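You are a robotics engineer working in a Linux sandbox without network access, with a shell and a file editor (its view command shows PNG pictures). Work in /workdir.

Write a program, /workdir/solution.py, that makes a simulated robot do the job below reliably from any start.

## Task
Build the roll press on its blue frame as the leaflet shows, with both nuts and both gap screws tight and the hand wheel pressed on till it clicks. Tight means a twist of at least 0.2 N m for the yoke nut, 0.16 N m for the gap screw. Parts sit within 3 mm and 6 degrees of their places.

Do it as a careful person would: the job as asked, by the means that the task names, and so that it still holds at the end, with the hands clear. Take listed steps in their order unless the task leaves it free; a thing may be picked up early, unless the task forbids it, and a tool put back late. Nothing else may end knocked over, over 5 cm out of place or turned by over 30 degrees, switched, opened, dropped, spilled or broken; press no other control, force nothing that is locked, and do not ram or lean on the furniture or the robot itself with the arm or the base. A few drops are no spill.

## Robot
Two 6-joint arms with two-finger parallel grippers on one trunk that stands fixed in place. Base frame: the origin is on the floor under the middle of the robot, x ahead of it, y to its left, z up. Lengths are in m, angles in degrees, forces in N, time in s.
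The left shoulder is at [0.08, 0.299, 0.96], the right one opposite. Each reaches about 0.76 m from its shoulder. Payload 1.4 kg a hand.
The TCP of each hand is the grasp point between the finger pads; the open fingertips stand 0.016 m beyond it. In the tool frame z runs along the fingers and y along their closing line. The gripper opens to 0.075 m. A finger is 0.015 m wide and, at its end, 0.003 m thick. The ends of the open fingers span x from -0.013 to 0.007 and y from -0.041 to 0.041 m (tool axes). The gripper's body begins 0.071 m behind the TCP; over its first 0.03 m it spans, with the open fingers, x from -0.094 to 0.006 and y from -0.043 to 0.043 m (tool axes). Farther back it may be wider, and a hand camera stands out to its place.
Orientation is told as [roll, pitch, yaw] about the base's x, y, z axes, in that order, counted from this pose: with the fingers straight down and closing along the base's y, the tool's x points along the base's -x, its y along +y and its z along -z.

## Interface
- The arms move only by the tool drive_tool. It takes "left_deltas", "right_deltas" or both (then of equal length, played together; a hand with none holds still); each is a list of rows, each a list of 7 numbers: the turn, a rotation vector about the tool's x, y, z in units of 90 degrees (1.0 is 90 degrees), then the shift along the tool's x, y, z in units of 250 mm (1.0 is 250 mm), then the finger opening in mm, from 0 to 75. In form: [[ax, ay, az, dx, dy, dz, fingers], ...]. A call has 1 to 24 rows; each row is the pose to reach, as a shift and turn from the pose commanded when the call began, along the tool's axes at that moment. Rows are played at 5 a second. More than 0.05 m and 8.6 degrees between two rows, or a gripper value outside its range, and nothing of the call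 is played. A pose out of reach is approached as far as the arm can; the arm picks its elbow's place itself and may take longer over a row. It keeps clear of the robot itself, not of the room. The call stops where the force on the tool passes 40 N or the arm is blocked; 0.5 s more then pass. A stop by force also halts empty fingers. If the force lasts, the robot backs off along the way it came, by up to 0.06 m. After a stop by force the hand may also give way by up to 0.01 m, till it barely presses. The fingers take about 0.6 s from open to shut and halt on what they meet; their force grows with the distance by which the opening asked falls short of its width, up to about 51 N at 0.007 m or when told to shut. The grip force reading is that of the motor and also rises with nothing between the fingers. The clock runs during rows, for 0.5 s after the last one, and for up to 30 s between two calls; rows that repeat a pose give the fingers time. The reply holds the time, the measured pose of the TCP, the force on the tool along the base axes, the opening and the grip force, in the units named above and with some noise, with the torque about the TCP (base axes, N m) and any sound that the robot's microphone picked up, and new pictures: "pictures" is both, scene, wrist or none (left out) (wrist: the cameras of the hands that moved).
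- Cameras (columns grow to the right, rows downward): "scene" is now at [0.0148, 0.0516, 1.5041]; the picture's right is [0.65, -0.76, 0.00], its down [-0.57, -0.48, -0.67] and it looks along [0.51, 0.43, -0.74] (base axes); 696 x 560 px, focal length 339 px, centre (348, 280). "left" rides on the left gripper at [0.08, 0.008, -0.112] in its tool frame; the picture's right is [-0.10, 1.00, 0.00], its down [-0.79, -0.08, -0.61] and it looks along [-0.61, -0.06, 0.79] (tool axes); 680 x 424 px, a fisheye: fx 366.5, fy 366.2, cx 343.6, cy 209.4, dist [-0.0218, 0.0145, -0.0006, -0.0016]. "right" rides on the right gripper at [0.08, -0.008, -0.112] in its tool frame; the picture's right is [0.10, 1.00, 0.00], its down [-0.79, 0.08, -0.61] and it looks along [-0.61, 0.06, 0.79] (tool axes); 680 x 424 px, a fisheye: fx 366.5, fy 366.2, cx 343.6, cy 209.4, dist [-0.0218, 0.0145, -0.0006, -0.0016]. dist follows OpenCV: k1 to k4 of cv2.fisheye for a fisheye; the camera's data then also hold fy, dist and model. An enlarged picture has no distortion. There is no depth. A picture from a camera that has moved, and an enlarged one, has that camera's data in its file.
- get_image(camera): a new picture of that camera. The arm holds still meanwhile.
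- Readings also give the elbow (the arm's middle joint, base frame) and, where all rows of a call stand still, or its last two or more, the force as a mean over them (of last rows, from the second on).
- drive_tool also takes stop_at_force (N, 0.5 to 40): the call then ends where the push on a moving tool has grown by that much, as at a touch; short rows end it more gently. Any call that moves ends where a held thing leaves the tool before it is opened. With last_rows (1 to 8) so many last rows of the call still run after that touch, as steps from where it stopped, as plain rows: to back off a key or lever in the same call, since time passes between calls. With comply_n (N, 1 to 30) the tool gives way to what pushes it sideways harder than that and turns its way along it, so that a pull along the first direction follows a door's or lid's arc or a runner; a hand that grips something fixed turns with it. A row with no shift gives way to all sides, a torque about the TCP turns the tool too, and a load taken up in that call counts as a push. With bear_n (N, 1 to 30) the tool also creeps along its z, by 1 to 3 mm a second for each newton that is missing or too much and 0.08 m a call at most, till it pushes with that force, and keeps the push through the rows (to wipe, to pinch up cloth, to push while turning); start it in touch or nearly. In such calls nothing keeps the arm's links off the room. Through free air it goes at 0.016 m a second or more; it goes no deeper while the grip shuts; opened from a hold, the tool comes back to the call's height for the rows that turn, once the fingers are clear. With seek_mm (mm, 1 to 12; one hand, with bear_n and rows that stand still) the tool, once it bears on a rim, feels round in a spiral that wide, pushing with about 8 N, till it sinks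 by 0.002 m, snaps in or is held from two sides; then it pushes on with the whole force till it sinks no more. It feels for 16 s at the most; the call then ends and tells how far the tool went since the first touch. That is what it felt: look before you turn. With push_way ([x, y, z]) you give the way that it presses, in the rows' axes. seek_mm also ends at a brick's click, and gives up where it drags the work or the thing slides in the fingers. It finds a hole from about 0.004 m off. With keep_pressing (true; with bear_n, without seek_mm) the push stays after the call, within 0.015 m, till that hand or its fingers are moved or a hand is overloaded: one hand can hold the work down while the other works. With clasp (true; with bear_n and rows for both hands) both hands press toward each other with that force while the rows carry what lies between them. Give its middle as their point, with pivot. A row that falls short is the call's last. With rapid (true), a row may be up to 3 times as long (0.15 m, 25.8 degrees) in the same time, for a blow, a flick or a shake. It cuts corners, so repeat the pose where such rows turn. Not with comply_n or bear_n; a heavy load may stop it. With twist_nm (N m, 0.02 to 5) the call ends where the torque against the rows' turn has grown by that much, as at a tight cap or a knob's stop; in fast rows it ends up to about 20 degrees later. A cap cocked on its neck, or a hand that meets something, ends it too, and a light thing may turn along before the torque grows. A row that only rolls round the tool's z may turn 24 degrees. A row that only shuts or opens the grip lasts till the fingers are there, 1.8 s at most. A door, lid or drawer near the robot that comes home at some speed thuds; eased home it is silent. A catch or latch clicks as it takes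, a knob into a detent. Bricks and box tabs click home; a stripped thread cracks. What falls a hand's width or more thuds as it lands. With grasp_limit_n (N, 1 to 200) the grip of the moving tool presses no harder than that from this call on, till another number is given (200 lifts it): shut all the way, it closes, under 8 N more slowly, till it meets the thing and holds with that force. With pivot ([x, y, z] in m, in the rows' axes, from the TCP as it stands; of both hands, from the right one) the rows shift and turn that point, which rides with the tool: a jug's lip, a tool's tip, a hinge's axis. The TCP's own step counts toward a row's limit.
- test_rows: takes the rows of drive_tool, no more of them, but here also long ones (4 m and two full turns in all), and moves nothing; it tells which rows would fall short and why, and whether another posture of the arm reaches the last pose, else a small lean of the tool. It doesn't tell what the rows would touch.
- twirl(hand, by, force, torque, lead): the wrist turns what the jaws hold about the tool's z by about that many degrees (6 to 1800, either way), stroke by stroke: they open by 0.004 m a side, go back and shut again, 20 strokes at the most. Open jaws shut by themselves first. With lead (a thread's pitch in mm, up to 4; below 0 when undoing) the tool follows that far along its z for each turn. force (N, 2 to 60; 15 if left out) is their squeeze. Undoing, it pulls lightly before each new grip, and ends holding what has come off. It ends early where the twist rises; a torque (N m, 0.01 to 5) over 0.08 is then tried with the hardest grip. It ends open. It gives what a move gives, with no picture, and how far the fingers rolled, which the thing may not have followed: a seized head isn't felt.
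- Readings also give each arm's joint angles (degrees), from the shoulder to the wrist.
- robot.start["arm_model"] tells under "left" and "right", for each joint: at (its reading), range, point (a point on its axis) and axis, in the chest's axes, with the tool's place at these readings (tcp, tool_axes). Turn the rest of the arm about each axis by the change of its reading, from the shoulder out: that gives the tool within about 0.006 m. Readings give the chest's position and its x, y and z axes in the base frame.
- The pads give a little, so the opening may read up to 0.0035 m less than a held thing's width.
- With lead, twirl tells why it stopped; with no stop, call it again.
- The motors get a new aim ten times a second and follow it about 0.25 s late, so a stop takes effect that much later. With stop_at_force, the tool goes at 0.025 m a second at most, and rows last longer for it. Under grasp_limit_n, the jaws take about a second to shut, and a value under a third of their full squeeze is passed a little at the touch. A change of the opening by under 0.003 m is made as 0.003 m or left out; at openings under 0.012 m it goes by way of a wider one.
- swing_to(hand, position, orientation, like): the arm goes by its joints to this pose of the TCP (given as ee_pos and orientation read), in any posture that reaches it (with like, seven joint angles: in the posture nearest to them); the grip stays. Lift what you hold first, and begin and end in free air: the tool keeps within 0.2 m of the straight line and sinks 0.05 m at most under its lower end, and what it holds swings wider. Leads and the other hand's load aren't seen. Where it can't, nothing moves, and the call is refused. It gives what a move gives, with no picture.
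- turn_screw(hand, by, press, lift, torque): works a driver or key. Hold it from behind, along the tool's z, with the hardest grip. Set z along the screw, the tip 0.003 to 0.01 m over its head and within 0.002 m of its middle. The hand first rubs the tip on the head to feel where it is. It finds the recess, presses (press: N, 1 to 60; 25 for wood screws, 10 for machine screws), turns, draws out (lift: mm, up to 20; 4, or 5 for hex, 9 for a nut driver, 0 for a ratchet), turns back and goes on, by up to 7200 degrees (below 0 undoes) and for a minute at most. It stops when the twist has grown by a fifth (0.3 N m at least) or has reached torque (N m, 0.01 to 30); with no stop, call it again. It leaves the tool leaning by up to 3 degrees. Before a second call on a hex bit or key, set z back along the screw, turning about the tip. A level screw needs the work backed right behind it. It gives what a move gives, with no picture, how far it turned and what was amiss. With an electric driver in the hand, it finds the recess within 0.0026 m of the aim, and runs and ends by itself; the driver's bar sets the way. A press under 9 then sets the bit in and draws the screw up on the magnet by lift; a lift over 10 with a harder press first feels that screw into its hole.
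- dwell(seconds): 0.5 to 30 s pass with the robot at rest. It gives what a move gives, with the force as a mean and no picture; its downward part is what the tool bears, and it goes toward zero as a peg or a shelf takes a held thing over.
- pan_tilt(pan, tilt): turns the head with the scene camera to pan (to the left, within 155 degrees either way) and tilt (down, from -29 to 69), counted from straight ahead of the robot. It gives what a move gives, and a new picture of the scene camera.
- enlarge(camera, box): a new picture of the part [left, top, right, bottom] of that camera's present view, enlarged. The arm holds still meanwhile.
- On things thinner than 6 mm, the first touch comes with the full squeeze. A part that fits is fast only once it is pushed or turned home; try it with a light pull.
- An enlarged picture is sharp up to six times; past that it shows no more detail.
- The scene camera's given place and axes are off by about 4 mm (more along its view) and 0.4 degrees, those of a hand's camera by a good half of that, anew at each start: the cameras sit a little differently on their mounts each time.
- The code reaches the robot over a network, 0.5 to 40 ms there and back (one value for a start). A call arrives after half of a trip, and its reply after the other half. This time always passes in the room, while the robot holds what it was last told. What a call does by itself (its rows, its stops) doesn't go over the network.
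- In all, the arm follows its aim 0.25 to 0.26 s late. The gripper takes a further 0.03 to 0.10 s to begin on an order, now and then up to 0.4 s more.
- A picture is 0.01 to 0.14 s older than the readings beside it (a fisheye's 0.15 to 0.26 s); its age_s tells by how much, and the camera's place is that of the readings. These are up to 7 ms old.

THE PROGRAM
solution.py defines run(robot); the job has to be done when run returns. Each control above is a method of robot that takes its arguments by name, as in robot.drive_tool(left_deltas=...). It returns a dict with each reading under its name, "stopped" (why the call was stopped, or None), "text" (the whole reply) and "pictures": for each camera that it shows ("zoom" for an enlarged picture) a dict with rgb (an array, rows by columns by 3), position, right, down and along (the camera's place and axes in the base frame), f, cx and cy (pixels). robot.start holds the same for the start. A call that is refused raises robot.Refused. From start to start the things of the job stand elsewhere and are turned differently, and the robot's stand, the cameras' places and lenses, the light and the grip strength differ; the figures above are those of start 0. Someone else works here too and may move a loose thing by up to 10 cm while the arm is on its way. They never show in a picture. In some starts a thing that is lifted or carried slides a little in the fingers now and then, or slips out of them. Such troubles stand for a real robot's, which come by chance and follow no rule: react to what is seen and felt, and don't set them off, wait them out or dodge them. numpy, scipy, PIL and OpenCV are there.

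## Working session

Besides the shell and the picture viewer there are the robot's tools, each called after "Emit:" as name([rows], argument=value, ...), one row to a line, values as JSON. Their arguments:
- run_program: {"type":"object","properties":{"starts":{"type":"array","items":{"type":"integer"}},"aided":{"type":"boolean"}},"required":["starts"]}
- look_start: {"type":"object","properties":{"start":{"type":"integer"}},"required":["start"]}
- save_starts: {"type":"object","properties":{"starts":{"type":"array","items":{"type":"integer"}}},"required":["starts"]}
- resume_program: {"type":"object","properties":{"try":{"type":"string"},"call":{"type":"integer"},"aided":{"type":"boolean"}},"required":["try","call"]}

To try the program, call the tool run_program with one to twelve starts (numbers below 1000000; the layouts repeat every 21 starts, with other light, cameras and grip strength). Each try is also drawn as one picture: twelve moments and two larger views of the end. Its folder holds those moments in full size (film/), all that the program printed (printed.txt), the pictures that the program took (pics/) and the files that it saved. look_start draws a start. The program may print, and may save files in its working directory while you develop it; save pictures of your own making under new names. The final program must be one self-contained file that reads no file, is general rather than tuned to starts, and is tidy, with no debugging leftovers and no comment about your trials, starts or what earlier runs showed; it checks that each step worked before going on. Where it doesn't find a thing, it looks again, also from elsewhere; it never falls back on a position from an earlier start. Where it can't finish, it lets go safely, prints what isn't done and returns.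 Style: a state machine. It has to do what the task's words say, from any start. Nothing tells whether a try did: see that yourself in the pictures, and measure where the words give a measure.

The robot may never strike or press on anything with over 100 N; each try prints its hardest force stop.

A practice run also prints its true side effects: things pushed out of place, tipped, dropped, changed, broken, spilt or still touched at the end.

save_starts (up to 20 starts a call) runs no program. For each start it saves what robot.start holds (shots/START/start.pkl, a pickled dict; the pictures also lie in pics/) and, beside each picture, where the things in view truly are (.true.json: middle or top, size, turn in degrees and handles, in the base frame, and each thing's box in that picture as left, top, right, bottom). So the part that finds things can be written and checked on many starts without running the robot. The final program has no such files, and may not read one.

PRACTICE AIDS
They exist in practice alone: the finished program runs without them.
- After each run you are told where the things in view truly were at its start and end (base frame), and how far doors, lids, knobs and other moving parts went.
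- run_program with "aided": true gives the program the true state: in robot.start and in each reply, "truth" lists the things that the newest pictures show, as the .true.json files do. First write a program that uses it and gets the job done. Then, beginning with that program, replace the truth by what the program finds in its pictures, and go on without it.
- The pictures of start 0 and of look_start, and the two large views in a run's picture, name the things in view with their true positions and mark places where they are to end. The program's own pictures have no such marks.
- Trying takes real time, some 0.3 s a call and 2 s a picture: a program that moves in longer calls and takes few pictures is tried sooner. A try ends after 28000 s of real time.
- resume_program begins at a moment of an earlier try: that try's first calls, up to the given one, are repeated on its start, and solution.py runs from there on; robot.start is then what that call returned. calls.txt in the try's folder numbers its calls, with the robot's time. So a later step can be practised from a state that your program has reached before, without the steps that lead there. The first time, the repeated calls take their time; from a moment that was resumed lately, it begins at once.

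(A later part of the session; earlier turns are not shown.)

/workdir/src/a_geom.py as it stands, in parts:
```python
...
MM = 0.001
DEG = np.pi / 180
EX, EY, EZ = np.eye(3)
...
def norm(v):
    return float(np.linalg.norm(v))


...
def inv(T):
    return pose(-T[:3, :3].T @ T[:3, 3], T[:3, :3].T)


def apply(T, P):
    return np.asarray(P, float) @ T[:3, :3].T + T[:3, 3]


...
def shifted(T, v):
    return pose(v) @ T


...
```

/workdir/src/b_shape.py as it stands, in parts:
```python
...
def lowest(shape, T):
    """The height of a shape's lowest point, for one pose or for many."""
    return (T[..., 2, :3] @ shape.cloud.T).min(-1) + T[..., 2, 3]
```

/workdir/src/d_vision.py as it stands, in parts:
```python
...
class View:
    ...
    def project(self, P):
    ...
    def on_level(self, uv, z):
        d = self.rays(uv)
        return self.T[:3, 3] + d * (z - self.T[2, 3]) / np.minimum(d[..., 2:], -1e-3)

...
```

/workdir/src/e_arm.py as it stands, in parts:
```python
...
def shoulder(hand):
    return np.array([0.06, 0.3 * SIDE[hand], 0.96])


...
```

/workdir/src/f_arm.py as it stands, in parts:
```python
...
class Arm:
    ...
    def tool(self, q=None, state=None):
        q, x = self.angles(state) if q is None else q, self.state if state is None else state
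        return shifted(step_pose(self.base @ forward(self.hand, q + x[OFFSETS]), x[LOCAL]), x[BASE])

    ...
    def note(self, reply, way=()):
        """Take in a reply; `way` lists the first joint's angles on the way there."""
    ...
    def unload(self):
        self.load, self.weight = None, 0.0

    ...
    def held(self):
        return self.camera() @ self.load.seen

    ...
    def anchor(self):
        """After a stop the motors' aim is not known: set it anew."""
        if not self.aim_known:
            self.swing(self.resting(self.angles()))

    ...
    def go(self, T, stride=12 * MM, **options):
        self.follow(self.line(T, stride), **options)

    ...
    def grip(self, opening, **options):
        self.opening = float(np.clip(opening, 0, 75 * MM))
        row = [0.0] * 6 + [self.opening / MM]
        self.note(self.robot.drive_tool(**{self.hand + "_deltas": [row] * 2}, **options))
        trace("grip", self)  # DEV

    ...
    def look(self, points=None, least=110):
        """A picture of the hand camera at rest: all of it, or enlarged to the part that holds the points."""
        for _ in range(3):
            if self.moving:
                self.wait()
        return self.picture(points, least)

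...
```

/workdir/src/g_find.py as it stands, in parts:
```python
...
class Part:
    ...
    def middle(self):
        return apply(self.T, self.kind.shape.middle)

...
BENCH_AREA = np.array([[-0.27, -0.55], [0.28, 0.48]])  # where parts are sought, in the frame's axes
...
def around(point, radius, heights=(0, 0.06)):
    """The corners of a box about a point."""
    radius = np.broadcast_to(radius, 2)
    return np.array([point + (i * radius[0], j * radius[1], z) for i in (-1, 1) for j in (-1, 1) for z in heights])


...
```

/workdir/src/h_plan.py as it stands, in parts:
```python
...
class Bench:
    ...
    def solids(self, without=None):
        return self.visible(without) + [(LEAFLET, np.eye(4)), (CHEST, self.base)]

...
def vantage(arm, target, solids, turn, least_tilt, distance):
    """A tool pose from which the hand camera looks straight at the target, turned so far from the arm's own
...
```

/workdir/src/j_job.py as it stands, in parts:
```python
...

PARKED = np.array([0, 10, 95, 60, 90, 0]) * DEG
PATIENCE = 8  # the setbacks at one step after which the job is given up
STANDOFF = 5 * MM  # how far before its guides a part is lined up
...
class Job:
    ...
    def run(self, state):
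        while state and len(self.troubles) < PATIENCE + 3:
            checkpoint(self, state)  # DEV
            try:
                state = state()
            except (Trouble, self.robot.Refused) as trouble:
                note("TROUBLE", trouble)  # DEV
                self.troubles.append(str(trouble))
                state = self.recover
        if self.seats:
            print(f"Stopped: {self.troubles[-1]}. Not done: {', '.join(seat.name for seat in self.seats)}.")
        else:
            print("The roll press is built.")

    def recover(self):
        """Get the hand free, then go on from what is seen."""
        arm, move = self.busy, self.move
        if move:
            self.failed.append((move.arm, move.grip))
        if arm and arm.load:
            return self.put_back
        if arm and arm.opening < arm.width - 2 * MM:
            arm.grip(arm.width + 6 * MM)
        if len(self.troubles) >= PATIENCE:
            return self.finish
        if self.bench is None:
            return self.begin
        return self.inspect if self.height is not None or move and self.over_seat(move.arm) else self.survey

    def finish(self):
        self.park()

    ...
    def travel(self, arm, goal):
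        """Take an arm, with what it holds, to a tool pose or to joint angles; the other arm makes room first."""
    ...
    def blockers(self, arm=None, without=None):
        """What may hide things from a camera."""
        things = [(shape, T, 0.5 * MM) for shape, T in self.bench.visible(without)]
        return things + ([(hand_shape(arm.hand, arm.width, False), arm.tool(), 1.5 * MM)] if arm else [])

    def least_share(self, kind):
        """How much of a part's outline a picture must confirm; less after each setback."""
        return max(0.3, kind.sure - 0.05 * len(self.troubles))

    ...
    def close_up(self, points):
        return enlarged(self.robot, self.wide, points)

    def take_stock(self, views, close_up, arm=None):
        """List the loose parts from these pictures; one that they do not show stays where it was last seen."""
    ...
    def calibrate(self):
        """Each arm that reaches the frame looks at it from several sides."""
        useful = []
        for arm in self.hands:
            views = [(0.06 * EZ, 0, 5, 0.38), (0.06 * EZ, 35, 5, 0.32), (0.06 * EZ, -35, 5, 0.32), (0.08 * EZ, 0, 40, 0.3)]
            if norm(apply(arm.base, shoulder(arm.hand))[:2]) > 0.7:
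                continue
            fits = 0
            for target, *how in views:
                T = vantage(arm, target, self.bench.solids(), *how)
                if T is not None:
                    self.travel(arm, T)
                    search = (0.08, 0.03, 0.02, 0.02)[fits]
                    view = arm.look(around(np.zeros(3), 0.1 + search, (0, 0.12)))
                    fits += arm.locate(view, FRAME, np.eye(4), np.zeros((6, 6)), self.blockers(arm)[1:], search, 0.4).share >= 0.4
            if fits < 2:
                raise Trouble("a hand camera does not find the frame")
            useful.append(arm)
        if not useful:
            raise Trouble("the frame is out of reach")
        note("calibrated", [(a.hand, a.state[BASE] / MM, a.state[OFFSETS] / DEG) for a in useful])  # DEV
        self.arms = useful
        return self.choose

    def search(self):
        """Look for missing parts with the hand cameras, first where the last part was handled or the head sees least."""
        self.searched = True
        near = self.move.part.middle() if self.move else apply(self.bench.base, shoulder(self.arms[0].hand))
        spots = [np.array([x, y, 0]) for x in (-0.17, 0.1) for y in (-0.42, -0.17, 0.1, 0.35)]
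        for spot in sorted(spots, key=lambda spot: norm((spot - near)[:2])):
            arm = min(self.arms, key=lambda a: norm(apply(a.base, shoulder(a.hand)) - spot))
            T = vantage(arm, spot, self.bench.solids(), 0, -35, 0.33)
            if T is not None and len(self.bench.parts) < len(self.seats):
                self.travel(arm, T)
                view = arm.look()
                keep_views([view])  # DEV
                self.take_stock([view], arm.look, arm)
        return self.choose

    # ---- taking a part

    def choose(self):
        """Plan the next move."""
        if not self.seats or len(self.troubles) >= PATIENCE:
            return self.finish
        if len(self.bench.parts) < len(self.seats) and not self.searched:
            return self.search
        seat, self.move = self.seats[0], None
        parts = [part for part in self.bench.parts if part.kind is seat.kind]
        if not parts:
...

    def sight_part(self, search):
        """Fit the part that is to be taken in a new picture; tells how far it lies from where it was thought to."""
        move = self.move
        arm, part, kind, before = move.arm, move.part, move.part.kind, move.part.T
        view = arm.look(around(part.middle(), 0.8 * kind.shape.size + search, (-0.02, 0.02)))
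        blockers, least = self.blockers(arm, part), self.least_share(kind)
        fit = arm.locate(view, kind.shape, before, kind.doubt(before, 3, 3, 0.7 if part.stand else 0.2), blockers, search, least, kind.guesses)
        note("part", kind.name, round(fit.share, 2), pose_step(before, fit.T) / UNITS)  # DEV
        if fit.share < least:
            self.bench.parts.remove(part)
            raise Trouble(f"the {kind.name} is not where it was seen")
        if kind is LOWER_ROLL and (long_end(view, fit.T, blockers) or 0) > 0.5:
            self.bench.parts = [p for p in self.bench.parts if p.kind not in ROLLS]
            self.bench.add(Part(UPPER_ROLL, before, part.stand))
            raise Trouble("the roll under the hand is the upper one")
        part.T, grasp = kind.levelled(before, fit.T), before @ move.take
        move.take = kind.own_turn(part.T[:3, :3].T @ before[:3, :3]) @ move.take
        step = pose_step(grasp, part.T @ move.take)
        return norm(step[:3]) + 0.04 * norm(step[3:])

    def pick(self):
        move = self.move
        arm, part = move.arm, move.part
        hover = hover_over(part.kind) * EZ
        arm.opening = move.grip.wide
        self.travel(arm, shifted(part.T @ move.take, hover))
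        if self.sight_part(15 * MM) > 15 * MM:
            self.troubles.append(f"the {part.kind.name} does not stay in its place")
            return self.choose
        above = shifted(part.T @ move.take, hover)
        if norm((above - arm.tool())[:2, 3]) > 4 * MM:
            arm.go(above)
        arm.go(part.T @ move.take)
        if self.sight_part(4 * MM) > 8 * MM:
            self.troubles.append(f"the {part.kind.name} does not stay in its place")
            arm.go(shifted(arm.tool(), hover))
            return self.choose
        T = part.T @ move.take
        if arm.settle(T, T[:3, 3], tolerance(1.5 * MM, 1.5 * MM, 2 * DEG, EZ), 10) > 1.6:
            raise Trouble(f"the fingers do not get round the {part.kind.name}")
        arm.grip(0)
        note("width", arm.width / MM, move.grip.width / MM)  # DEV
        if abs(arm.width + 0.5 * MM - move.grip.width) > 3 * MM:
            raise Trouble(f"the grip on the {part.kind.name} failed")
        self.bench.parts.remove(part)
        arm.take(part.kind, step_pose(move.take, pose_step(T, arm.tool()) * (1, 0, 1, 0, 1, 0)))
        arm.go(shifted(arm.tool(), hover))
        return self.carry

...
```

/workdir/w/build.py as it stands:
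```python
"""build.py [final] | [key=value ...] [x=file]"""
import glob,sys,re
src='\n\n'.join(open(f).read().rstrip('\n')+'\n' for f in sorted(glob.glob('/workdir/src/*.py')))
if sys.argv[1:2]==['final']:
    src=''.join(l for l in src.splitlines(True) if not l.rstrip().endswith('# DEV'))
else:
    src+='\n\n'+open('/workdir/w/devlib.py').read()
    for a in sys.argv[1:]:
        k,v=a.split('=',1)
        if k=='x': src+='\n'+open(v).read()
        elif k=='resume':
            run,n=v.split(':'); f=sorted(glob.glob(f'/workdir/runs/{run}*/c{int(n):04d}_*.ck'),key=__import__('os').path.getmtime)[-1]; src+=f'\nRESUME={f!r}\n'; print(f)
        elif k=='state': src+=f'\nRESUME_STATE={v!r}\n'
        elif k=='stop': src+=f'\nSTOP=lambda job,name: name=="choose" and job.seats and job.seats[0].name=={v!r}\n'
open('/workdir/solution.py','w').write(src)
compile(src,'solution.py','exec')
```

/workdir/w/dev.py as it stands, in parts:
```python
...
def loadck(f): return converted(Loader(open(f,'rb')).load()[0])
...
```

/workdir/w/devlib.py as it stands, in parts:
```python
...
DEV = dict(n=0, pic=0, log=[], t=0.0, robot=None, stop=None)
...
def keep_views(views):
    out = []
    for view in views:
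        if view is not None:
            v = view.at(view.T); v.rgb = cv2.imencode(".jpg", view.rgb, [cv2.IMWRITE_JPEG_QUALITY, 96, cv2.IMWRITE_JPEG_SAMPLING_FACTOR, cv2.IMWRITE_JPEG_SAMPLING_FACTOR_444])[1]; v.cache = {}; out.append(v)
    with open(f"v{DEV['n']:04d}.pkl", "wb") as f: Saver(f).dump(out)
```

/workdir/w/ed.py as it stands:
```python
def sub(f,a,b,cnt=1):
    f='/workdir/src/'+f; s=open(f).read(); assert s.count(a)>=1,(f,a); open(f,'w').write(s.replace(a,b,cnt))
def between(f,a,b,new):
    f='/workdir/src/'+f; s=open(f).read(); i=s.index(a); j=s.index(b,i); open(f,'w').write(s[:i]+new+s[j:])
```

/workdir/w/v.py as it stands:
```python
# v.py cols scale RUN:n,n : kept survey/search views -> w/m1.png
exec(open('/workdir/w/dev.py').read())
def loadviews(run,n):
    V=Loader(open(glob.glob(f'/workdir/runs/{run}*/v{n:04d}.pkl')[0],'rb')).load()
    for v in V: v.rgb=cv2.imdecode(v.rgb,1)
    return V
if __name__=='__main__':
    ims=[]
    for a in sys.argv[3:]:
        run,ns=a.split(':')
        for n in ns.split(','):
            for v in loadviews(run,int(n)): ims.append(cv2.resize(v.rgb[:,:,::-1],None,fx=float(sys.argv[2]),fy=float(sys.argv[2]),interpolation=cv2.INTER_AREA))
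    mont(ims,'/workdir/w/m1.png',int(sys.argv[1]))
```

View /workdir/w/m1.png

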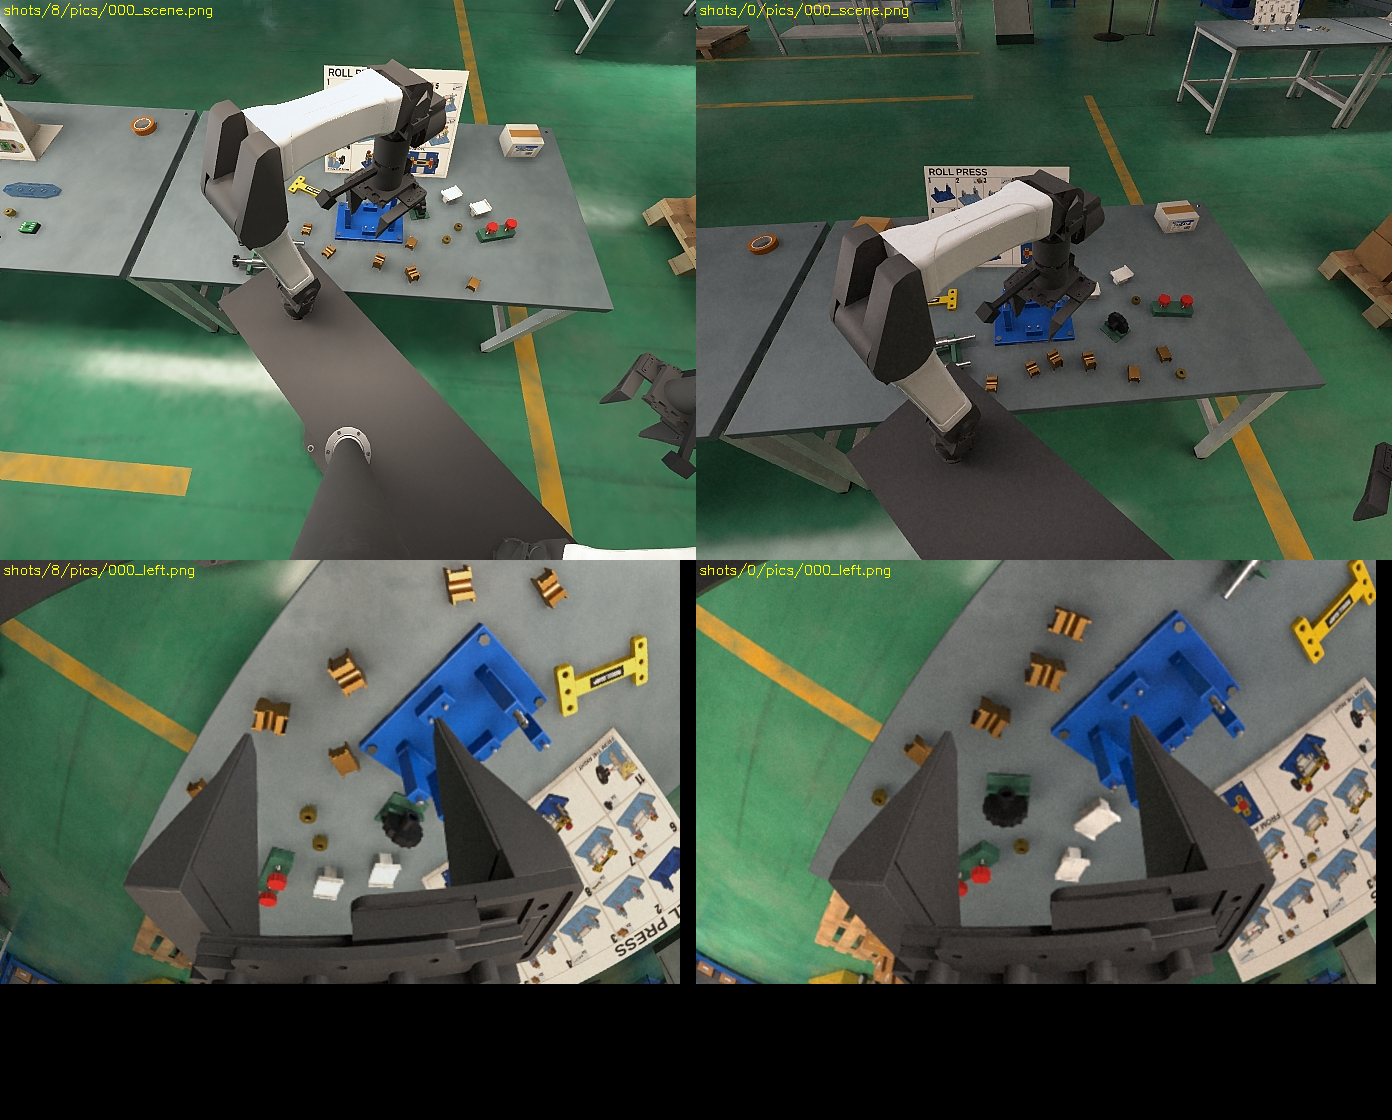

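```bash
cd /workdir && cat > w/e70.py <<'EOF'
exec(open('/workdir/w/ed.py').read())
sub('j_job.py','''PARKED = np.array([0, 10, 95, 60, 90, 0]) * DEG
''','''PARKED, LEANING = np.array([[0, 10, 95, 60, 90, 0], [25, 42, 62, 50, 90, 0]]) * DEG
''')
between('j_job.py','    def search(self):','    # ---- taking a part','''    def search(self):
        """Look for missing parts: behind each shoulder while that arm leans away, then with the hand cameras,
        first where the last part was handled."""
        self.searched = True
        for arm in self.arms:
            shade = self.wide.on_level(self.wide.project(apply(arm.base, shoulder(arm.hand)) + 0.1 * EZ), 0)
            if (BENCH_AREA[0] < shade[:2]).all() and (shade[:2] < BENCH_AREA[1]).all():
                self.travel(arm, LEANING)
                views = [self.close_up(around(shade + y * EY, 0.15, (0, 0.04))) for y in (-0.08, 0.08)]
                keep_views(views)  # DEV
                self.take_stock(list(filter(None, views)), self.close_up, arm)
        near = self.move.part.middle() if self.move else np.zeros(3)
        spots = [np.array([x, y, 0]) for x in (-0.17, 0.1) for y in (-0.42, -0.17, 0.1, 0.35)]
        for spot in sorted(spots, key=lambda spot: norm((spot - near)[:2])):
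            arm = min(self.arms, key=lambda a: norm(apply(a.base, shoulder(a.hand)) - spot))
            poses = (vantage(arm, spot, self.bench.solids(), turn, -35, 0.33) for turn in (0, 45, -45, 90, -90))
            T = next((T for T in poses if T is not None), None)
            if T is not None and len(self.bench.parts) < len(self.seats):
                self.travel(arm, T)
                view = arm.look()
                keep_views([view])  # DEV
                self.take_stock([view], arm.look, arm)
        return self.choose

''')
sub('j_job.py','len(self.troubles) < PATIENCE + 3:','len(self.troubles) < PATIENCE + 5:')
sub('j_job.py','''            except (Trouble, self.robot.Refused) as trouble:
                note("TROUBLE", trouble)  # DEV
''','''            except (Trouble, ValueError, self.robot.Refused) as trouble:
                note("TROUBLE", traceback.format_exc() if isinstance(trouble, ValueError) else trouble)  # DEV
''')
sub('j_job.py','''            return self.put_back
        if arm and arm.opening''','''            return self.put_back if len(self.troubles) < PATIENCE + 2 else self.let_go
        if arm and arm.opening''')
sub('j_job.py','''    def finish(self):
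''','''    def let_go(self):
        """Lower a part that can be brought nowhere until it rests on what is under it, and leave it there."""
        arm = self.busy
        height = lowest(arm.load.kind.shape, arm.held())
        arm.anchor()
        arm.go(shifted(arm.tool(), -height * EZ), free=False, stop_at_force=8)
        arm.unload()
        arm.grip(arm.width + 8 * MM)
        arm.anchor()
        arm.go(shifted(arm.tool(), 50 * MM * EZ))
        return self.finish

    def finish(self):
''')
sub('j_job.py','''    def sight_part(self, search):
        """Fit the part that is to be taken in a new picture; tells how far it lies from where it was thought to."""''','''    def sight_part(self, search, strictness):
        """Fit the part that is to be taken in a new picture; tells how far it lies from where it was thought to."""''')
sub('j_job.py','blockers, least = self.blockers(arm, part), self.least_share(kind)','blockers, least = self.blockers(arm, part), strictness * self.least_share(kind)')
sub('j_job.py','self.sight_part(15 * MM)','self.sight_part(15 * MM, 1)')
sub('j_job.py','self.sight_part(4 * MM)','self.sight_part(4 * MM, 0.75)')
EOF
python3 w/e70.py && cat > w/t70.py <<'EOF'
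exec(open('/workdir/w/v.py').read().split("if __name__")[0])
job=loadck('runs/038_start218/c0018_search.ck'); arm=job.arms[0]
T=arm.tool(LEANING); print('lean',T[:3,3],T[:3,2], apply(inv(arm.base),T[:3,3]))
shade=job.wide.on_level(job.wide.project(apply(arm.base, shoulder(arm.hand)) + 0.1 * EZ), 0); print('shade',shade)
for x in (-0.17,0.1):
  for y in (-0.42,-0.17,0.1,0.35):
    print(x,y,[turn for turn in (0,45,-45,90,-90) if vantage(arm,np.array([x,y,0]),job.bench.solids(),turn,-35,0.33) is not None])
job=loadck(glob.glob('runs/038_start203/c00*_choose.ck')[0])
for arm in job.arms: print(job.wide.on_level(job.wide.project(apply(arm.base, shoulder(arm.hand)) + 0.1 * EZ), 0))
EOF
export OMP_NUM_THREADS=1; python3 w/t70.py; grep -hE '\] part (lower roll|upper roll|feed|yoke|hand|gap)' runs/038_start2*/notes.txt | awk '{k=$4" "$5; s=$6; if($4=="yoke"&&$5!="nut"){k="yoke";s=$5}; a[k]=a[k]" "s} END{for(k in a) print k":"a[k]}' | cut -c1-400
```

```text
lean [-0.16 -0.32  0.18] [ 0.17 -0.41 -0.9 ] [0.52 0.08 0.92]
shade [-0.18  0.26  0.  ]
-0.17 -0.42 [0, 45, -45]
-0.17 -0.17 [0, 45, -45, 90, -90]
-0.17 0.1 []
-0.17 0.35 [-45, 90, -90]
0.1 -0.42 []
0.1 -0.17 [45]
0.1 0.1 [-45]
0.1 0.35 [0, 45, -45]
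[-0.5  0.5  0. ]
[-0.5  -0.53  0.  ]
gap screw: 0.86 0.84 0.84 0.82 0.84 0.8 0.94 0.7 0.9 0.89 0.93 0.71 0.87 0.84 0.88 0.8 0.89 0.83 0.92 0.75 0.79 0.57
lower roll: 0.57 0.69 0.6 0.71 0.48 0.68 0.6 0.51 0.64 0.74 0.47 0.61 0.49 0.56 0.43 0.53 0.26 0.45 0.38 0.57 0.69 0.52 0.59 0.56 0.49
yoke: 0.92 0.88 0.92 0.89 0.86 0.85 0.88 0.85 0.93 0.9 0.82 0.69 0.94 0.91 0.91 0.9 0.94 0.9 0.94 0.81 0.76 0.75 0.87 0.78
yoke nut: 0.66 0.8 0.73 0.84 0.7 0.57 0.66 0.61 0.65 0.54 0.67 0.16 0.24 0.61 0.67 0.6 0.62 0.43 0.6 0.64 0.74 0.63 0.65 0.0 0.63 0.76 0.66 0.71 0.63 0.63 0.66 0.59 0.62 0.61 0.65 0.24 0.82 0.7 0.71 0.83 0.18 0.6 0.69 0.66 0.76 0.68 0.73 0.63 0.74 0.65 0.75 0.62 0.75 0.62 0.48 0.68 0.7 0.64 0.71 0.63 0.68 0.51 0.55 0.57 0.64 0.57 0.15 0.58 0.63 0.65 0.74 0.67 0.63 0.68 0.72 0.65 0.65 0.67 0.75 0.6
upper roll: 0.56 0.68 0.63 0.66 0.51 0.57 0.57 0.65 0.68 0.7 0.51 0.61 0.39 0.4 0.47 0.48 0.56 0.62 0.61 0.69 0.51 0.49 0.56 0.65 0.35 0.35
feed table: 0.83 0.55 0.7 0.58 0.69 0.62 0.55 0.36 0.61 0.43 0.63 0.38 0.78 0.71 0.63 0.54 0.55 0.48 0.69 0.53 0.62 0.55 0.44 0.42 0.81 0.63 0.84 0.8 0.72 0.73 0.93 0.8 0.82 0.69 0.77 0.65 0.72 0.33 0.69 0.36 0.69 0.71 0.66 0.69 0.7 0.47
hand wheel: 0.89 0.68 0.9 0.68 0.87 0.67 0.9 0.8
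```

```bash
cd /workdir && cat > w/e71.py <<'EOF'
exec(open('/workdir/w/ed.py').read())
sub('j_job.py','''            arm = min(self.arms, key=lambda a: norm(apply(a.base, shoulder(a.hand)) - spot))
''','''            if len(self.bench.parts) >= len(self.seats):
                break
            arm = min(self.arms, key=lambda a: norm(apply(a.base, shoulder(a.hand)) - spot))
''')
sub('j_job.py','if T is not None and len(self.bench.parts) < len(self.seats):','if T is not None:')
EOF
python3 w/e71.py && python3 w/build.py
```

```text
(no output)
```

Emit:
run_program(starts=[212,213,214,215,216,217,219,220,221,227,231,239])

```text
start 212: the program ran to its end; ended at 2084 s after 950 calls; force stops 0; side effects: none; picture: runs/043_start212/film.png
truly, at the start (base frame, m): lower roll middle [0.416, 0.215, 0.771], turned 2.0 degrees; long-ended upper roll middle [0.488, 0.207, 0.771], turned 2.0 degrees; press yoke middle [0.597, 0.312, 0.746], turned -104.0 degrees; half bearing middle [0.447, 0.066, 0.749], turned -87.0 degrees; double bearing middle [0.404, -0.062, 0.757], turned -100.0 degrees; half bearing middle [0.412, -0.224, 0.749], turned -107.0 degrees; feed table middle [0.669, -0.172, 0.758], turned -92.0 degrees; half bearing middle [0.417, 0.0, 0.749], turned -82.0 degrees; double bearing middle [0.404, -0.149, 0.757], turned -76.0 degrees; half bearing middle [0.461, -0.328, 0.749], turned -84.0 degrees; feed table middle [0.684, -0.325, 0.758], turned -118.0 degrees; yoke nut middle [0.605, -0.152, 0.749], turned -124.0 degrees; gap screw middle [0.569, -0.326, 0.77], turned -93.0 degrees; yoke nut middle [0.395, -0.34, 0.749], turned -102.0 degrees; gap screw middle [0.567, -0.386, 0.77], turned -93.0 degrees; hand wheel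 middle [0.521, -0.205, 0.776], turned 25.0 degrees
truly, at the end (base frame, m): lower roll middle [0.59, 0.015, 0.79], turned 180.0 degrees; long-ended upper roll middle [0.59, 0.005, 0.824], turned 0.0 degrees; press yoke middle [0.591, 0.01, 0.852], turned -90.0 degrees; half bearing middle [0.59, 0.076, 0.833], turned -90.0 degrees; feed table middle [0.544, 0.01, 0.794], turned -91.0 degrees; half bearing middle [0.59, -0.056, 0.833], turned -90.0 degrees; feed table middle [0.636, 0.01, 0.794], turned -90.0 degrees; yoke nut middle [0.616, -0.056, 0.867], turned -100.0 degrees; gap screw middle [0.591, 0.076, 0.87], turned -30.0 degrees; yoke nut middle [0.564, 0.076, 0.867], turned -62.0 degrees; gap screw middle [0.591, -0.056, 0.87], turned -59.0 degrees; hand wheel middle [0.59, -0.089, 0.824], turned 0.0 degrees
The roll press is built.

start 213: the program ran to its end; ended at 2127 s after 1125 calls; force stops 0; side effects: none; picture: runs/043_start213/film.png
truly, at the start (base frame, m): lower roll middle [0.436, 0.344, 0.771], turned -9.0 degrees; long-ended upper roll middle [0.505, 0.322, 0.771], turned -9.0 degrees; press yoke middle [0.701, 0.244, 0.746], turned -97.0 degrees; half bearing middle [0.445, 0.138, 0.749], turned -90.0 degrees; double bearing middle [0.4, -0.058, 0.757], turned -110.0 degrees; half bearing middle [0.454, -0.197, 0.749], turned -65.0 degrees; feed table middle [0.653, -0.219, 0.758], turned -114.0 degrees; half bearing middle [0.43, 0.073, 0.749], turned -85.0 degrees; double bearing middle [0.407, -0.14, 0.757], turned -99.0 degrees; half bearing middle [0.449, -0.259, 0.749], turned -113.0 degrees; feed table middle [0.736, -0.34, 0.758], turned -52.0 degrees; yoke nut middle [0.56, -0.281,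 0.749], turned -52.0 degrees; gap screw middle [0.568, -0.349, 0.77], turned -86.0 degrees; yoke nut middle [0.509, -0.273, 0.749], turned -79.0 degrees; gap screw middle [0.572, -0.408, 0.77], turned -86.0 degrees; hand wheel middle [0.564, -0.193, 0.776], turned 20.0 degrees
truly, at the end (base frame, m): lower roll middle [0.59, 0.015, 0.789], turned 180.0 degrees; long-ended upper roll middle [0.59, 0.004, 0.824], turned 0.0 degrees; press yoke middle [0.59, 0.009, 0.852], turned -90.0 degrees; half bearing middle [0.59, 0.076, 0.781], turned -90.0 degrees; double bearing middle [0.59, 0.076, 0.807], turned -90.0 degrees; half bearing middle [0.59, 0.076, 0.833], turned -90.0 degrees; feed table middle [0.653, -0.219, 0.758], turned -114.0 degrees; half bearing middle [0.59, -0.056, 0.781], turned -90.0 degrees; double bearing middle [0.59, -0.056, 0.807], turned -90.0 degrees; half bearing middle [0.59, -0.056, 0.833], turned -90.0 degrees; feed table middle [0.736, -0.34, 0.758], turned -52.0 degrees; yoke nut middle [0.616, -0.056, 0.867], turned -25.0 degrees; gap screw middle [0.591, 0.075, 0.87], turned -88.0 degrees; yoke nut middle [0.564, 0.076, 0.867], turned -38.0 degrees; gap screw middle [0.572, -0.409, 0.77], turned -86.0 degrees; hand wheel middle [0.564, -0.193, 0.776], turned 20.0 degrees
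Stopped: the fingers do not get round the gap screw. Not done: right gap screw, rear feed table, front feed table, hand wheel.

start 214: the program ran to its end; ended at 2227 s after 1079 calls; force stops 0; side effects: none; picture: runs/043_start214/film.png
truly, at the start (base frame, m): lower roll middle [0.442, 0.271, 0.771], turned 8.0 degrees; long-ended upper roll middle [0.515, 0.271, 0.771], turned 9.0 degrees; press yoke middle [0.71, 0.173, 0.746], turned -81.0 degrees; half bearing middle [0.438, 0.14, 0.749], turned -71.0 degrees; double bearing middle [0.407, -0.031, 0.757], turned -72.0 degrees; half bearing middle [0.427, -0.216, 0.749], turned -125.0 degrees; feed table middle [0.712, -0.184, 0.758], turned -86.0 degrees; half bearing middle [0.481, 0.049, 0.749], turned -88.0 degrees; double bearing middle [0.423, -0.1, 0.757], turned -113.0 degrees; half bearing middle [0.431, -0.331, 0.749], turned -73.0 degrees; feed table middle [0.587, -0.198, 0.758], turned -81.0 degrees; yoke nut middle [0.446, -0.281, 0.749], turned -96.0 degrees; gap screw middle [0.586, -0.354, 0.77], turned -88.0 degrees; yoke nut middle [0.552, -0.272, 0.749], turned -112.0 degrees; gap screw middle [0.588, -0.414, 0.77], turned -88.0 degrees; hand wheel middle [0.5, -0.145, 0.776], turned 11.0 degrees
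truly, at the end (base frame, m): lower roll middle [0.59, 0.015, 0.79], turned -180.0 degrees; long-ended upper roll middle [0.59, 0.004, 0.824], turned 0.0 degrees; press yoke middle [0.591, 0.01, 0.852], turned -90.0 degrees; half bearing middle [0.59, 0.076, 0.781], turned -90.0 degrees; double bearing middle [0.59, 0.076, 0.807], turned -90.0 degrees; half bearing middle [0.59, 0.076, 0.833], turned -91.0 degrees; feed table middle [0.712, -0.184, 0.758], turned -86.0 degrees; half bearing middle [0.59, -0.056, 0.781], turned -90.0 degrees; double bearing middle [0.59, -0.056, 0.807], turned -90.0 degrees; half bearing middle [0.59, -0.056, 0.833], turned -90.0 degrees; feed table middle [0.587, -0.198, 0.758], turned -81.0 degrees; yoke nut middle [0.564, 0.076, 0.867], turned -58.0 degrees; gap screw middle [0.591, 0.076, 0.87], turned -45.0 degrees; yoke nut middle [0.616, -0.056, 0.867], turned -83.0 degrees; gap screw middle [0.591, -0.056, 0.87], turned -50.0 degrees; hand wheel middle [0.5, -0.145, 0.776], turned 11.0 degrees
Stopped: no arm can bring the rear feed table to its place. Not done: rear feed table, front feed table, hand wheel.

start 215: the program ran to its end; ended at 2252 s after 1071 calls; force stops 0; side effects: none; picture: runs/043_start215/film.png
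truly, at the start (base frame, m): lower roll middle [0.444, 0.35, 0.771], turned -2.0 degrees; long-ended upper roll middle [0.515, 0.337, 0.771], turned -2.0 degrees; press yoke middle [0.725, 0.171, 0.746], turned -96.0 degrees; half bearing middle [0.485, 0.173, 0.749], turned -51.0 degrees; double bearing middle [0.447, -0.078, 0.757], turned -98.0 degrees; half bearing middle [0.404, -0.224, 0.749], turned -103.0 degrees; feed table middle [0.734, -0.188, 0.758], turned -70.0 degrees; half bearing middle [0.45, 0.005, 0.749], turned -91.0 degrees; double bearing middle [0.432, -0.156, 0.757], turned -101.0 degrees; half bearing middle [0.433, -0.313, 0.749], turned -84.0 degrees; feed table middle [0.793, -0.285, 0.758], turned -83.0 degrees; yoke nut middle [0.472, -0.263, 0.749], turned -54.0 degrees; gap screw middle [0.593, -0.331, 0.77], turned -116.0 degrees; yoke nut middle [0.508, -0.309, 0.749], turned -100.0 degrees; gap screw middle [0.567, -0.385, 0.77], turned -116.0 degrees; hand wheel middle [0.533, -0.143, 0.776], turned -32.0 degrees
truly, at the end (base frame, m): lower roll middle [0.59, 0.014, 0.79], turned 180.0 degrees; long-ended upper roll middle [0.59, 0.005, 0.824], turned 0.0 degrees; press yoke middle [0.59, 0.009, 0.852], turned -90.0 degrees; half bearing middle [0.59, -0.056, 0.781], turned -90.0 degrees; double bearing middle [0.59, 0.076, 0.807], turned -90.0 degrees; half bearing middle [0.59, 0.076, 0.833], turned -90.0 degrees; feed table middle [0.636, 0.01, 0.794], turned -90.0 degrees; half bearing middle [0.59, 0.076, 0.781], turned -90.0 degrees; double bearing middle [0.59, -0.056, 0.807], turned -90.0 degrees; half bearing middle [0.59, -0.056, 0.833], turned -90.0 degrees; feed table middle [0.544, 0.01, 0.794], turned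 -89.0 degrees; yoke nut middle [0.564, 0.076, 0.867], turned -15.0 degrees; gap screw middle [0.59, -0.057, 0.87], turned -88.0 degrees; yoke nut middle [0.616, -0.056, 0.867], turned -69.0 degrees; gap screw middle [0.591, 0.075, 0.87], turned -62.0 degrees; hand wheel middle [0.59, -0.089, 0.824], turned 0.0 degrees
The roll press is built.

start 216: the program ran to its end; ended at 2286 s after 1120 calls; force stops 0; side effects: none; picture: runs/043_start216/film.png
truly, at the start (base frame, m): 
truly, at the end (base frame, m): lower roll middle [0.59, 0.015, 0.789], turned 180.0 degrees; long-ended upper roll middle [0.59, 0.004, 0.824], turned 0.0 degrees; press yoke middle [0.59, 0.01, 0.852], turned -90.0 degrees; half bearing middle [0.59, 0.076, 0.781], turned -90.0 degrees; double bearing middle [0.59, 0.075, 0.807], turned -90.0 degrees; half bearing middle [0.59, 0.076, 0.833], turned -90.0 degrees; feed table middle [0.636, 0.01, 0.794], turned -90.0 degrees; half bearing middle [0.59, -0.056, 0.781], turned -90.0 degrees; double bearing middle [0.59, -0.056, 0.807], turned -90.0 degrees; half bearing middle [0.59, -0.056, 0.833], turned -89.0 degrees; feed table middle [0.768, -0.237, 0.758], turned -92.0 degrees; yoke nut middle [0.564, 0.076, 0.867], turned -36.0 degrees; gap screw middle [0.59, 0.076, 0.87], turned -31.0 degrees; yoke nut middle [0.616, -0.056, 0.867], turned -67.0 degrees; gap screw middle [0.59, -0.056, 0.87], turned -52.0 degrees; hand wheel middle [0.518, -0.15, 0.776], turned -19.0 degrees
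Stopped: no arm can bring the front feed table to its place. Not done: front feed table, hand wheel.

start 217: the program ran to its end; ended at 2277 s after 1018 calls; force stops 0; side effects: none; picture: runs/043_start217/film.png
truly, at the start (base frame, m): lower roll middle [0.422, 0.292, 0.771], turned -8.0 degrees; long-ended upper roll middle [0.492, 0.272, 0.771], turned -8.0 degrees; press yoke middle [0.722, 0.279, 0.746], turned -92.0 degrees; half bearing middle [0.408, 0.083, 0.749], turned -96.0 degrees; double bearing middle [0.518, -0.133, 0.757], turned -103.0 degrees; half bearing middle [0.395, -0.198, 0.749], turned -93.0 degrees; feed table middle [0.682, -0.242, 0.758], turned -75.0 degrees; half bearing middle [0.433, 0.03, 0.749], turned -126.0 degrees; double bearing middle [0.428, -0.033, 0.757], turned -101.0 degrees; half bearing middle [0.449, -0.308, 0.749], turned -59.0 degrees; feed table middle [0.725, -0.357, 0.758], turned -117.0 degrees; yoke nut middle [0.47, -0.208, 0.749], turned -100.0 degrees; gap screw middle [0.582, -0.296, 0.77], turned -106.0 degrees; yoke nut middle [0.45, -0.367, 0.749], turned -94.0 degrees; gap screw middle [0.566, -0.354, 0.77], turned -106.0 degrees; hand wheel middle [0.559, -0.205, 0.776], turned 5.0 degrees
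truly, at the end (base frame, m): lower roll middle [0.59, 0.015, 0.79], turned -180.0 degrees; long-ended upper roll middle [0.59, 0.005, 0.824], turned 0.0 degrees; press yoke middle [0.59, 0.01, 0.852], turned -90.0 degrees; half bearing middle [0.59, -0.056, 0.781], turned -90.0 degrees; double bearing middle [0.59, -0.056, 0.807], turned -90.0 degrees; half bearing middle [0.59, 0.076, 0.833], turned -90.0 degrees; feed table middle [0.636, 0.01, 0.794], turned -91.0 degrees; half bearing middle [0.59, 0.076, 0.781], turned -90.0 degrees; double bearing middle [0.59, 0.076, 0.807], turned -90.0 degrees; half bearing middle [0.59, -0.056, 0.833], turned -90.0 degrees; feed table middle [0.544, 0.01, 0.794], turned -90.0 degrees; yoke nut middle [0.616, -0.056, 0.867], turned -74.0 degrees; gap screw middle [0.59, -0.056, 0.87], turned -59.0 degrees; yoke nut middle [0.564, 0.076, 0.867], turned -106.0 degrees; gap screw middle [0.591, 0.076, 0.87], turned -29.0 degrees; hand wheel middle [0.59, -0.089, 0.824], turned 0.0 degrees
The roll press is built.

start 219: the program ran to its end; ended at 2327 s after 1085 calls; force stops 0; side effects: none; picture: runs/043_start219/film.png
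truly, at the start (base frame, m): 
truly, at the end (base frame, m): lower roll middle [0.59, 0.015, 0.789], turned 180.0 degrees; long-ended upper roll middle [0.59, 0.005, 0.824], turned 0.0 degrees; press yoke middle [0.59, 0.009, 0.852], turned -90.0 degrees; half bearing middle [0.59, 0.076, 0.781], turned -90.0 degrees; double bearing middle [0.59, 0.076, 0.807], turned -90.0 degrees; half bearing middle [0.59, 0.076, 0.833], turned -90.0 degrees; feed table middle [0.636, 0.01, 0.794], turned -91.0 degrees; half bearing middle [0.59, -0.056, 0.781], turned -90.0 degrees; double bearing middle [0.59, -0.057, 0.807], turned -90.0 degrees; half bearing middle [0.59, -0.056, 0.833], turned -90.0 degrees; feed table middle [0.544, 0.01, 0.794], turned -90.0 degrees; yoke nut middle [0.616, -0.056, 0.867], turned -41.0 degrees; gap screw middle [0.59, -0.057, 0.87], turned -48.0 degrees; yoke nut middle [0.564, 0.076, 0.867], turned -31.0 degrees; gap screw middle [0.59, 0.075, 0.87], turned -86.0 degrees; hand wheel middle [0.59, -0.089, 0.824], turned 0.0 degrees
The roll press is built.

start 220: the program ran to its end; ended at 2156 s after 1008 calls; force stops 0; side effects: none; picture: runs/043_start220/film.png
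truly, at the start (base frame, m): lower roll middle [0.463, 0.248, 0.771], turned 3.0 degrees; long-ended upper roll middle [0.535, 0.242, 0.771], turned 3.0 degrees; press yoke middle [0.653, 0.27, 0.746], turned -69.0 degrees; half bearing middle [0.406, 0.123, 0.749], turned -79.0 degrees; double bearing middle [0.466, -0.076, 0.757], turned -62.0 degrees; half bearing middle [0.386, -0.083, 0.749], turned -91.0 degrees; feed table middle [0.661, -0.188, 0.758], turned -127.0 degrees; half bearing middle [0.399, 0.007, 0.749], turned -94.0 degrees; double bearing middle [0.398, -0.156, 0.757], turned -98.0 degrees; half bearing middle [0.432, -0.277, 0.749], turned -81.0 degrees; feed table middle [0.718, -0.36, 0.758], turned -96.0 degrees; yoke nut middle [0.447, -0.204, 0.749], turned -88.0 degrees; gap screw middle [0.586, -0.343, 0.77], turned -101.0 degrees; yoke nut middle [0.53, -0.26, 0.749], turned -118.0 degrees; gap screw middle [0.575, -0.402, 0.77], turned -101.0 degrees; hand wheel middle [0.525, -0.18, 0.776], turned 32.0 degrees
truly, at the end (base frame, m): lower roll middle [0.59, 0.015, 0.789], turned -180.0 degrees; long-ended upper roll middle [0.59, 0.005, 0.824], turned 0.0 degrees; press yoke middle [0.59, 0.01, 0.852], turned -90.0 degrees; half bearing middle [0.59, -0.056, 0.781], turned -90.0 degrees; double bearing middle [0.59, -0.056, 0.807], turned -90.0 degrees; half bearing middle [0.59, 0.076, 0.833], turned -90.0 degrees; feed table middle [0.544, 0.01, 0.794], turned -90.0 degrees; half bearing middle [0.59, 0.076, 0.781], turned -90.0 degrees; double bearing middle [0.59, 0.076, 0.807], turned -90.0 degrees; half bearing middle [0.59, -0.056, 0.833], turned -90.0 degrees; feed table middle [0.636, 0.01, 0.794], turned -90.0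 degrees; yoke nut middle [0.564, 0.076, 0.867], turned -43.0 degrees; gap screw middle [0.59, -0.056, 0.87], turned -77.0 degrees; yoke nut middle [0.616, -0.056, 0.867], turned -93.0 degrees; gap screw middle [0.59, 0.076, 0.87], turned -30.0 degrees; hand wheel middle [0.59, -0.089, 0.824], turned 0.0 degrees
The roll press is built.

start 221: the program ran to its end; ended at 2122 s after 1033 calls; force stops 0; side effects: none; picture: runs/043_start221/film.png
truly, at the start (base frame, m): 
truly, at the end (base frame, m): lower roll middle [0.59, 0.015, 0.789], turned -180.0 degrees; long-ended upper roll middle [0.59, 0.005, 0.824], turned 0.0 degrees; press yoke middle [0.59, 0.01, 0.852], turned -90.0 degrees; half bearing middle [0.59, 0.076, 0.781], turned -90.0 degrees; double bearing middle [0.59, 0.076, 0.807], turned -90.0 degrees; half bearing middle [0.59, 0.076, 0.833], turned -90.0 degrees; feed table middle [0.636, 0.01, 0.794], turned -90.0 degrees; half bearing middle [0.59, -0.056, 0.833], turned -90.0 degrees; feed table middle [0.544, 0.01, 0.794], turned -90.0 degrees; yoke nut middle [0.564, 0.076, 0.867], turned -41.0 degrees; gap screw middle [0.589, -0.056, 0.87], turned -43.0 degrees; yoke nut middle [0.616, -0.056, 0.867], turned -59.0 degrees; gap screw middle [0.59, 0.076, 0.87], turned -29.0 degrees; hand wheel middle [0.59, -0.09, 0.824], turned 0.0 degrees
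The roll press is built.

start 227: the program ran to its end; ended at 2117 s after 945 calls; force stops 0; side effects: none; picture: runs/043_start227/film.png
truly, at the start (base frame, m): lower roll middle [0.429, 0.308, 0.771], turned 25.0 degrees; long-ended upper roll middle [0.499, 0.329, 0.771], turned 25.0 degrees; press yoke middle [0.665, 0.284, 0.746], turned -110.0 degrees; half bearing middle [0.51, 0.167, 0.749], turned -108.0 degrees; double bearing middle [0.499, -0.119, 0.757], turned -117.0 degrees; half bearing middle [0.425, -0.198, 0.749], turned -106.0 degrees; feed table middle [0.677, -0.176, 0.758], turned -109.0 degrees; half bearing middle [0.476, -0.049, 0.749], turned -59.0 degrees; double bearing middle [0.404, -0.11, 0.757], turned -69.0 degrees; half bearing middle [0.455, -0.259, 0.749], turned -67.0 degrees; feed table middle [0.645, -0.344, 0.758], turned -83.0 degrees; yoke nut middle [0.511, -0.268, 0.749], turned -108.0 degrees; gap screw middle [0.567, -0.302, 0.77], turned -91.0 degrees; yoke nut middle [0.465, -0.312, 0.749], turned -79.0 degrees; gap screw middle [0.567, -0.362, 0.77], turned -91.0 degrees; hand wheel middle [0.554, -0.181, 0.776], turned -4.0 degrees
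truly, at the end (base frame, m): lower roll middle [0.59, 0.015, 0.79], turned -180.0 degrees; long-ended upper roll middle [0.59, 0.005, 0.824], turned 0.0 degrees; press yoke middle [0.591, 0.009, 0.852], turned -90.0 degrees; half bearing middle [0.59, 0.076, 0.833], turned -90.0 degrees; feed table middle [0.677, -0.176, 0.758], turned -109.0 degrees; half bearing middle [0.59, -0.056, 0.781], turned -90.0 degrees; double bearing middle [0.59, -0.056, 0.807], turned -90.0 degrees; half bearing middle [0.59, -0.056, 0.833], turned -90.0 degrees; feed table middle [0.645, -0.344, 0.758], turned -83.0 degrees; yoke nut middle [0.564, 0.076, 0.867], turned -67.0 degrees; gap screw middle [0.591, -0.057, 0.87], turned -43.0 degrees; yoke nut middle [0.616, -0.056, 0.867], turned -53.0 degrees; gap screw middle [0.591, 0.075, 0.87], turned -87.0 degrees; hand wheel middle [0.554, -0.181, 0.776], turned -4.0 degrees
Stopped: no arm can bring the rear feed table to its place. Not done: rear feed table, front feed table, hand wheel.

start 231: the program ran to its end; ended at 1975 s after 1068 calls; force stops 0; side effects: none; picture: runs/043_start231/film.png
truly, at the start (base frame, m): lower roll middle [0.137, 0.494, 0.771], turned 55.0 degrees; long-ended upper roll middle [0.187, 0.547, 0.771], turned 55.0 degrees; press yoke middle [0.266, 0.694, 0.746], turned -42.0 degrees; half bearing middle [0.208, 0.377, 0.749], turned -49.0 degrees; double bearing middle [0.351, 0.301, 0.757], turned -22.0 degrees; half bearing middle [0.447, 0.133, 0.749], turned -56.0 degrees; feed table middle [0.583, 0.36, 0.758], turned -46.0 degrees; half bearing middle [0.3, 0.329, 0.749], turned -24.0 degrees; double bearing middle [0.402, 0.234, 0.757], turned -37.0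 degrees; half bearing middle [0.542, 0.102, 0.749], turned -40.0 degrees; feed table middle [0.695, 0.322, 0.758], turned -21.0 degrees; yoke nut middle [0.647, 0.243, 0.749], turned -61.0 degrees; gap screw middle [0.667, 0.175, 0.77], turned -52.0 degrees; yoke nut middle [0.518, 0.046, 0.749], turned -41.0 degrees; gap screw middle [0.704, 0.128, 0.77], turned -52.0 degrees; hand wheel middle [0.522, 0.236, 0.776], turned 79.0 degrees
truly, at the end (base frame, m): lower roll middle [0.407, 0.428, 0.79], turned -135.0 degrees; long-ended upper roll middle [0.414, 0.421, 0.824], turned -135.0 degrees; press yoke middle [0.41, 0.424, 0.852], turned -45.0 degrees; half bearing middle [0.457, 0.378, 0.781], turned -45.0 degrees; double bearing middle [0.363, 0.471, 0.807], turned -45.0 degrees; half bearing middle [0.363, 0.471, 0.833], turned -45.0 degrees; feed table middle [0.442, 0.457, 0.794], turned -43.0 degrees; half bearing middle [0.364, 0.471, 0.781], turned -45.0 degrees; double bearing middle [0.457, 0.377, 0.807], turned -45.0 degrees; half bearing middle [0.457, 0.377, 0.833], turned -45.0 degrees; feed table middle [0.377, 0.392, 0.794], turned -45.0 degrees; yoke nut middle [0.475, 0.396, 0.867], turned -9.0 degrees; gap screw middle [0.363, 0.471, 0.87], turned 44.0 degrees; yoke nut middle [0.345, 0.453, 0.867], turned 43.0 degrees; gap screw middle [0.457, 0.378, 0.87], turned 28.0 degrees; hand wheel middle [0.481, 0.354, 0.824], turned -135.0 degrees
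The roll press is built.

start 239: the program ran to its end; ended at 854 s after 256 calls; force stops 0; side effects: none; picture: runs/043_start239/film.png
truly, at the start (base frame, m): lower roll middle [0.073, 0.504, 0.771], turned 45.0 degrees; long-ended upper roll middle [0.131, 0.548, 0.771], turned 45.0 degrees; press yoke middle [0.353, 0.639, 0.746], turned -70.0 degrees; half bearing middle [0.244, 0.532, 0.749], turned -52.0 degrees; double bearing middle [0.331, 0.299, 0.757], turned -65.0 degrees; half bearing middle [0.453, 0.282, 0.749], turned -69.0 degrees; feed table middle [0.678, 0.323, 0.758], turned -15.0 degrees; half bearing middle [0.244, 0.423, 0.749], turned -81.0 degrees; double bearing middle [0.374, 0.206, 0.757], turned -21.0 degrees; half bearing middle [0.487, 0.072, 0.749], turned -75.0 degrees; feed table middle [0.703, 0.226, 0.758], turned -21.0 degrees; yoke nut middle [0.542, 0.22, 0.749], turned -49.0 degrees; gap screw middle [0.65, 0.151, 0.77], turned -29.0 degrees; yoke nut middle [0.606, 0.228, 0.749], turned -21.0 degrees; gap screw middle [0.702, 0.122, 0.77], turned -29.0 degrees; hand wheel middle [0.553, 0.357, 0.776], turned 58.0 degrees
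truly, at the end (base frame, m): lower roll middle [0.073, 0.504, 0.771], turned 45.0 degrees; long-ended upper roll middle [0.131, 0.548, 0.771], turned 45.0 degrees; press yoke middle [0.353, 0.639, 0.746], turned -70.0 degrees; half bearing middle [0.364, 0.471, 0.781], turned -45.0 degrees; double bearing middle [0.331, 0.298, 0.757], turned -65.0 degrees; half bearing middle [0.453, 0.282, 0.749], turned -69.0 degrees; feed table middle [0.678, 0.323, 0.758], turned -15.0 degrees; half bearing middle [0.457, 0.378, 0.781], turned -45.0 degrees; double bearing middle [0.374, 0.206, 0.757], turned -21.0 degrees; half bearing middle [0.487, 0.072, 0.749], turned -75.0 degrees; feed table middle [0.703, 0.226, 0.758], turned -21.0 degrees; yoke nut middle [0.542, 0.22, 0.749], turned -49.0 degrees; gap screw middle [0.65, 0.151, 0.77], turned -29.0 degrees; yoke nut middle [0.606, 0.228, 0.749], turned -21.0 degrees; gap screw middle [0.702, 0.122, 0.77], turned -29.0 degrees; hand wheel middle [0.553, 0.357, 0.776], turned 58.0 degrees
Stopped: the lower roll is not where it was seen. Not done: lower roll, left double bearing, right double bearing, upper roll, left upper half bearing, right upper half bearing, yoke, left yoke nut, right yoke nut, left gap screw, right gap screw, rear feed table, front feed table, hand wheel.
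```

```bash
cd /workdir; for d in runs/043_*; do echo "## $d"; grep TROUBLE $d/notes.txt | sed -E 's/^\[([0-9]+) [0-9]+s\] TROUBLE /\1 /' | awk '{n=$1; $1=""; if($0==last){c++} else {if(last!="") printf "%s:%s x%d;", n0,last,c; n0=n; c=1; last=$0}} END{if(last!="") printf "%s:%s x%d", n0,last,c; print ""}' | cut -c1-600; done
```

```text
## runs/043_start212

## runs/043_start213
862: the fingers do not get round the gap screw x8
## runs/043_start214
79: the half bearing is not where it was seen x1;536: the fingers do not get round the left yoke nut x1;772: the left gap screw cannot be lined up x1;1021: no arm can bring the rear feed table to its place x8
## runs/043_start215

## runs/043_start216
280: the half bearing is not where it was seen x1;376: the fingers do not get round the yoke x1;402: the yoke is not seen in the fingers x1;1064: no arm can bring the front feed table to its place x8
## runs/043_start217

## runs/043_start219
233: the double bearing is not where it was seen x1;1036: the hand wheel is not where it was seen x1
## runs/043_start220
180: the double bearing is not where it was seen x1
## runs/043_start221

## runs/043_start227
196: the double bearing is not where it was seen x1;887: no arm can bring the rear feed table to its place x8
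## runs/043_start231
929: the hand wheel is not seen in the fingers x1
## runs/043_start239
62: a part slipped out of the fingers x1;118: the lower roll is not where it was seen x8
```

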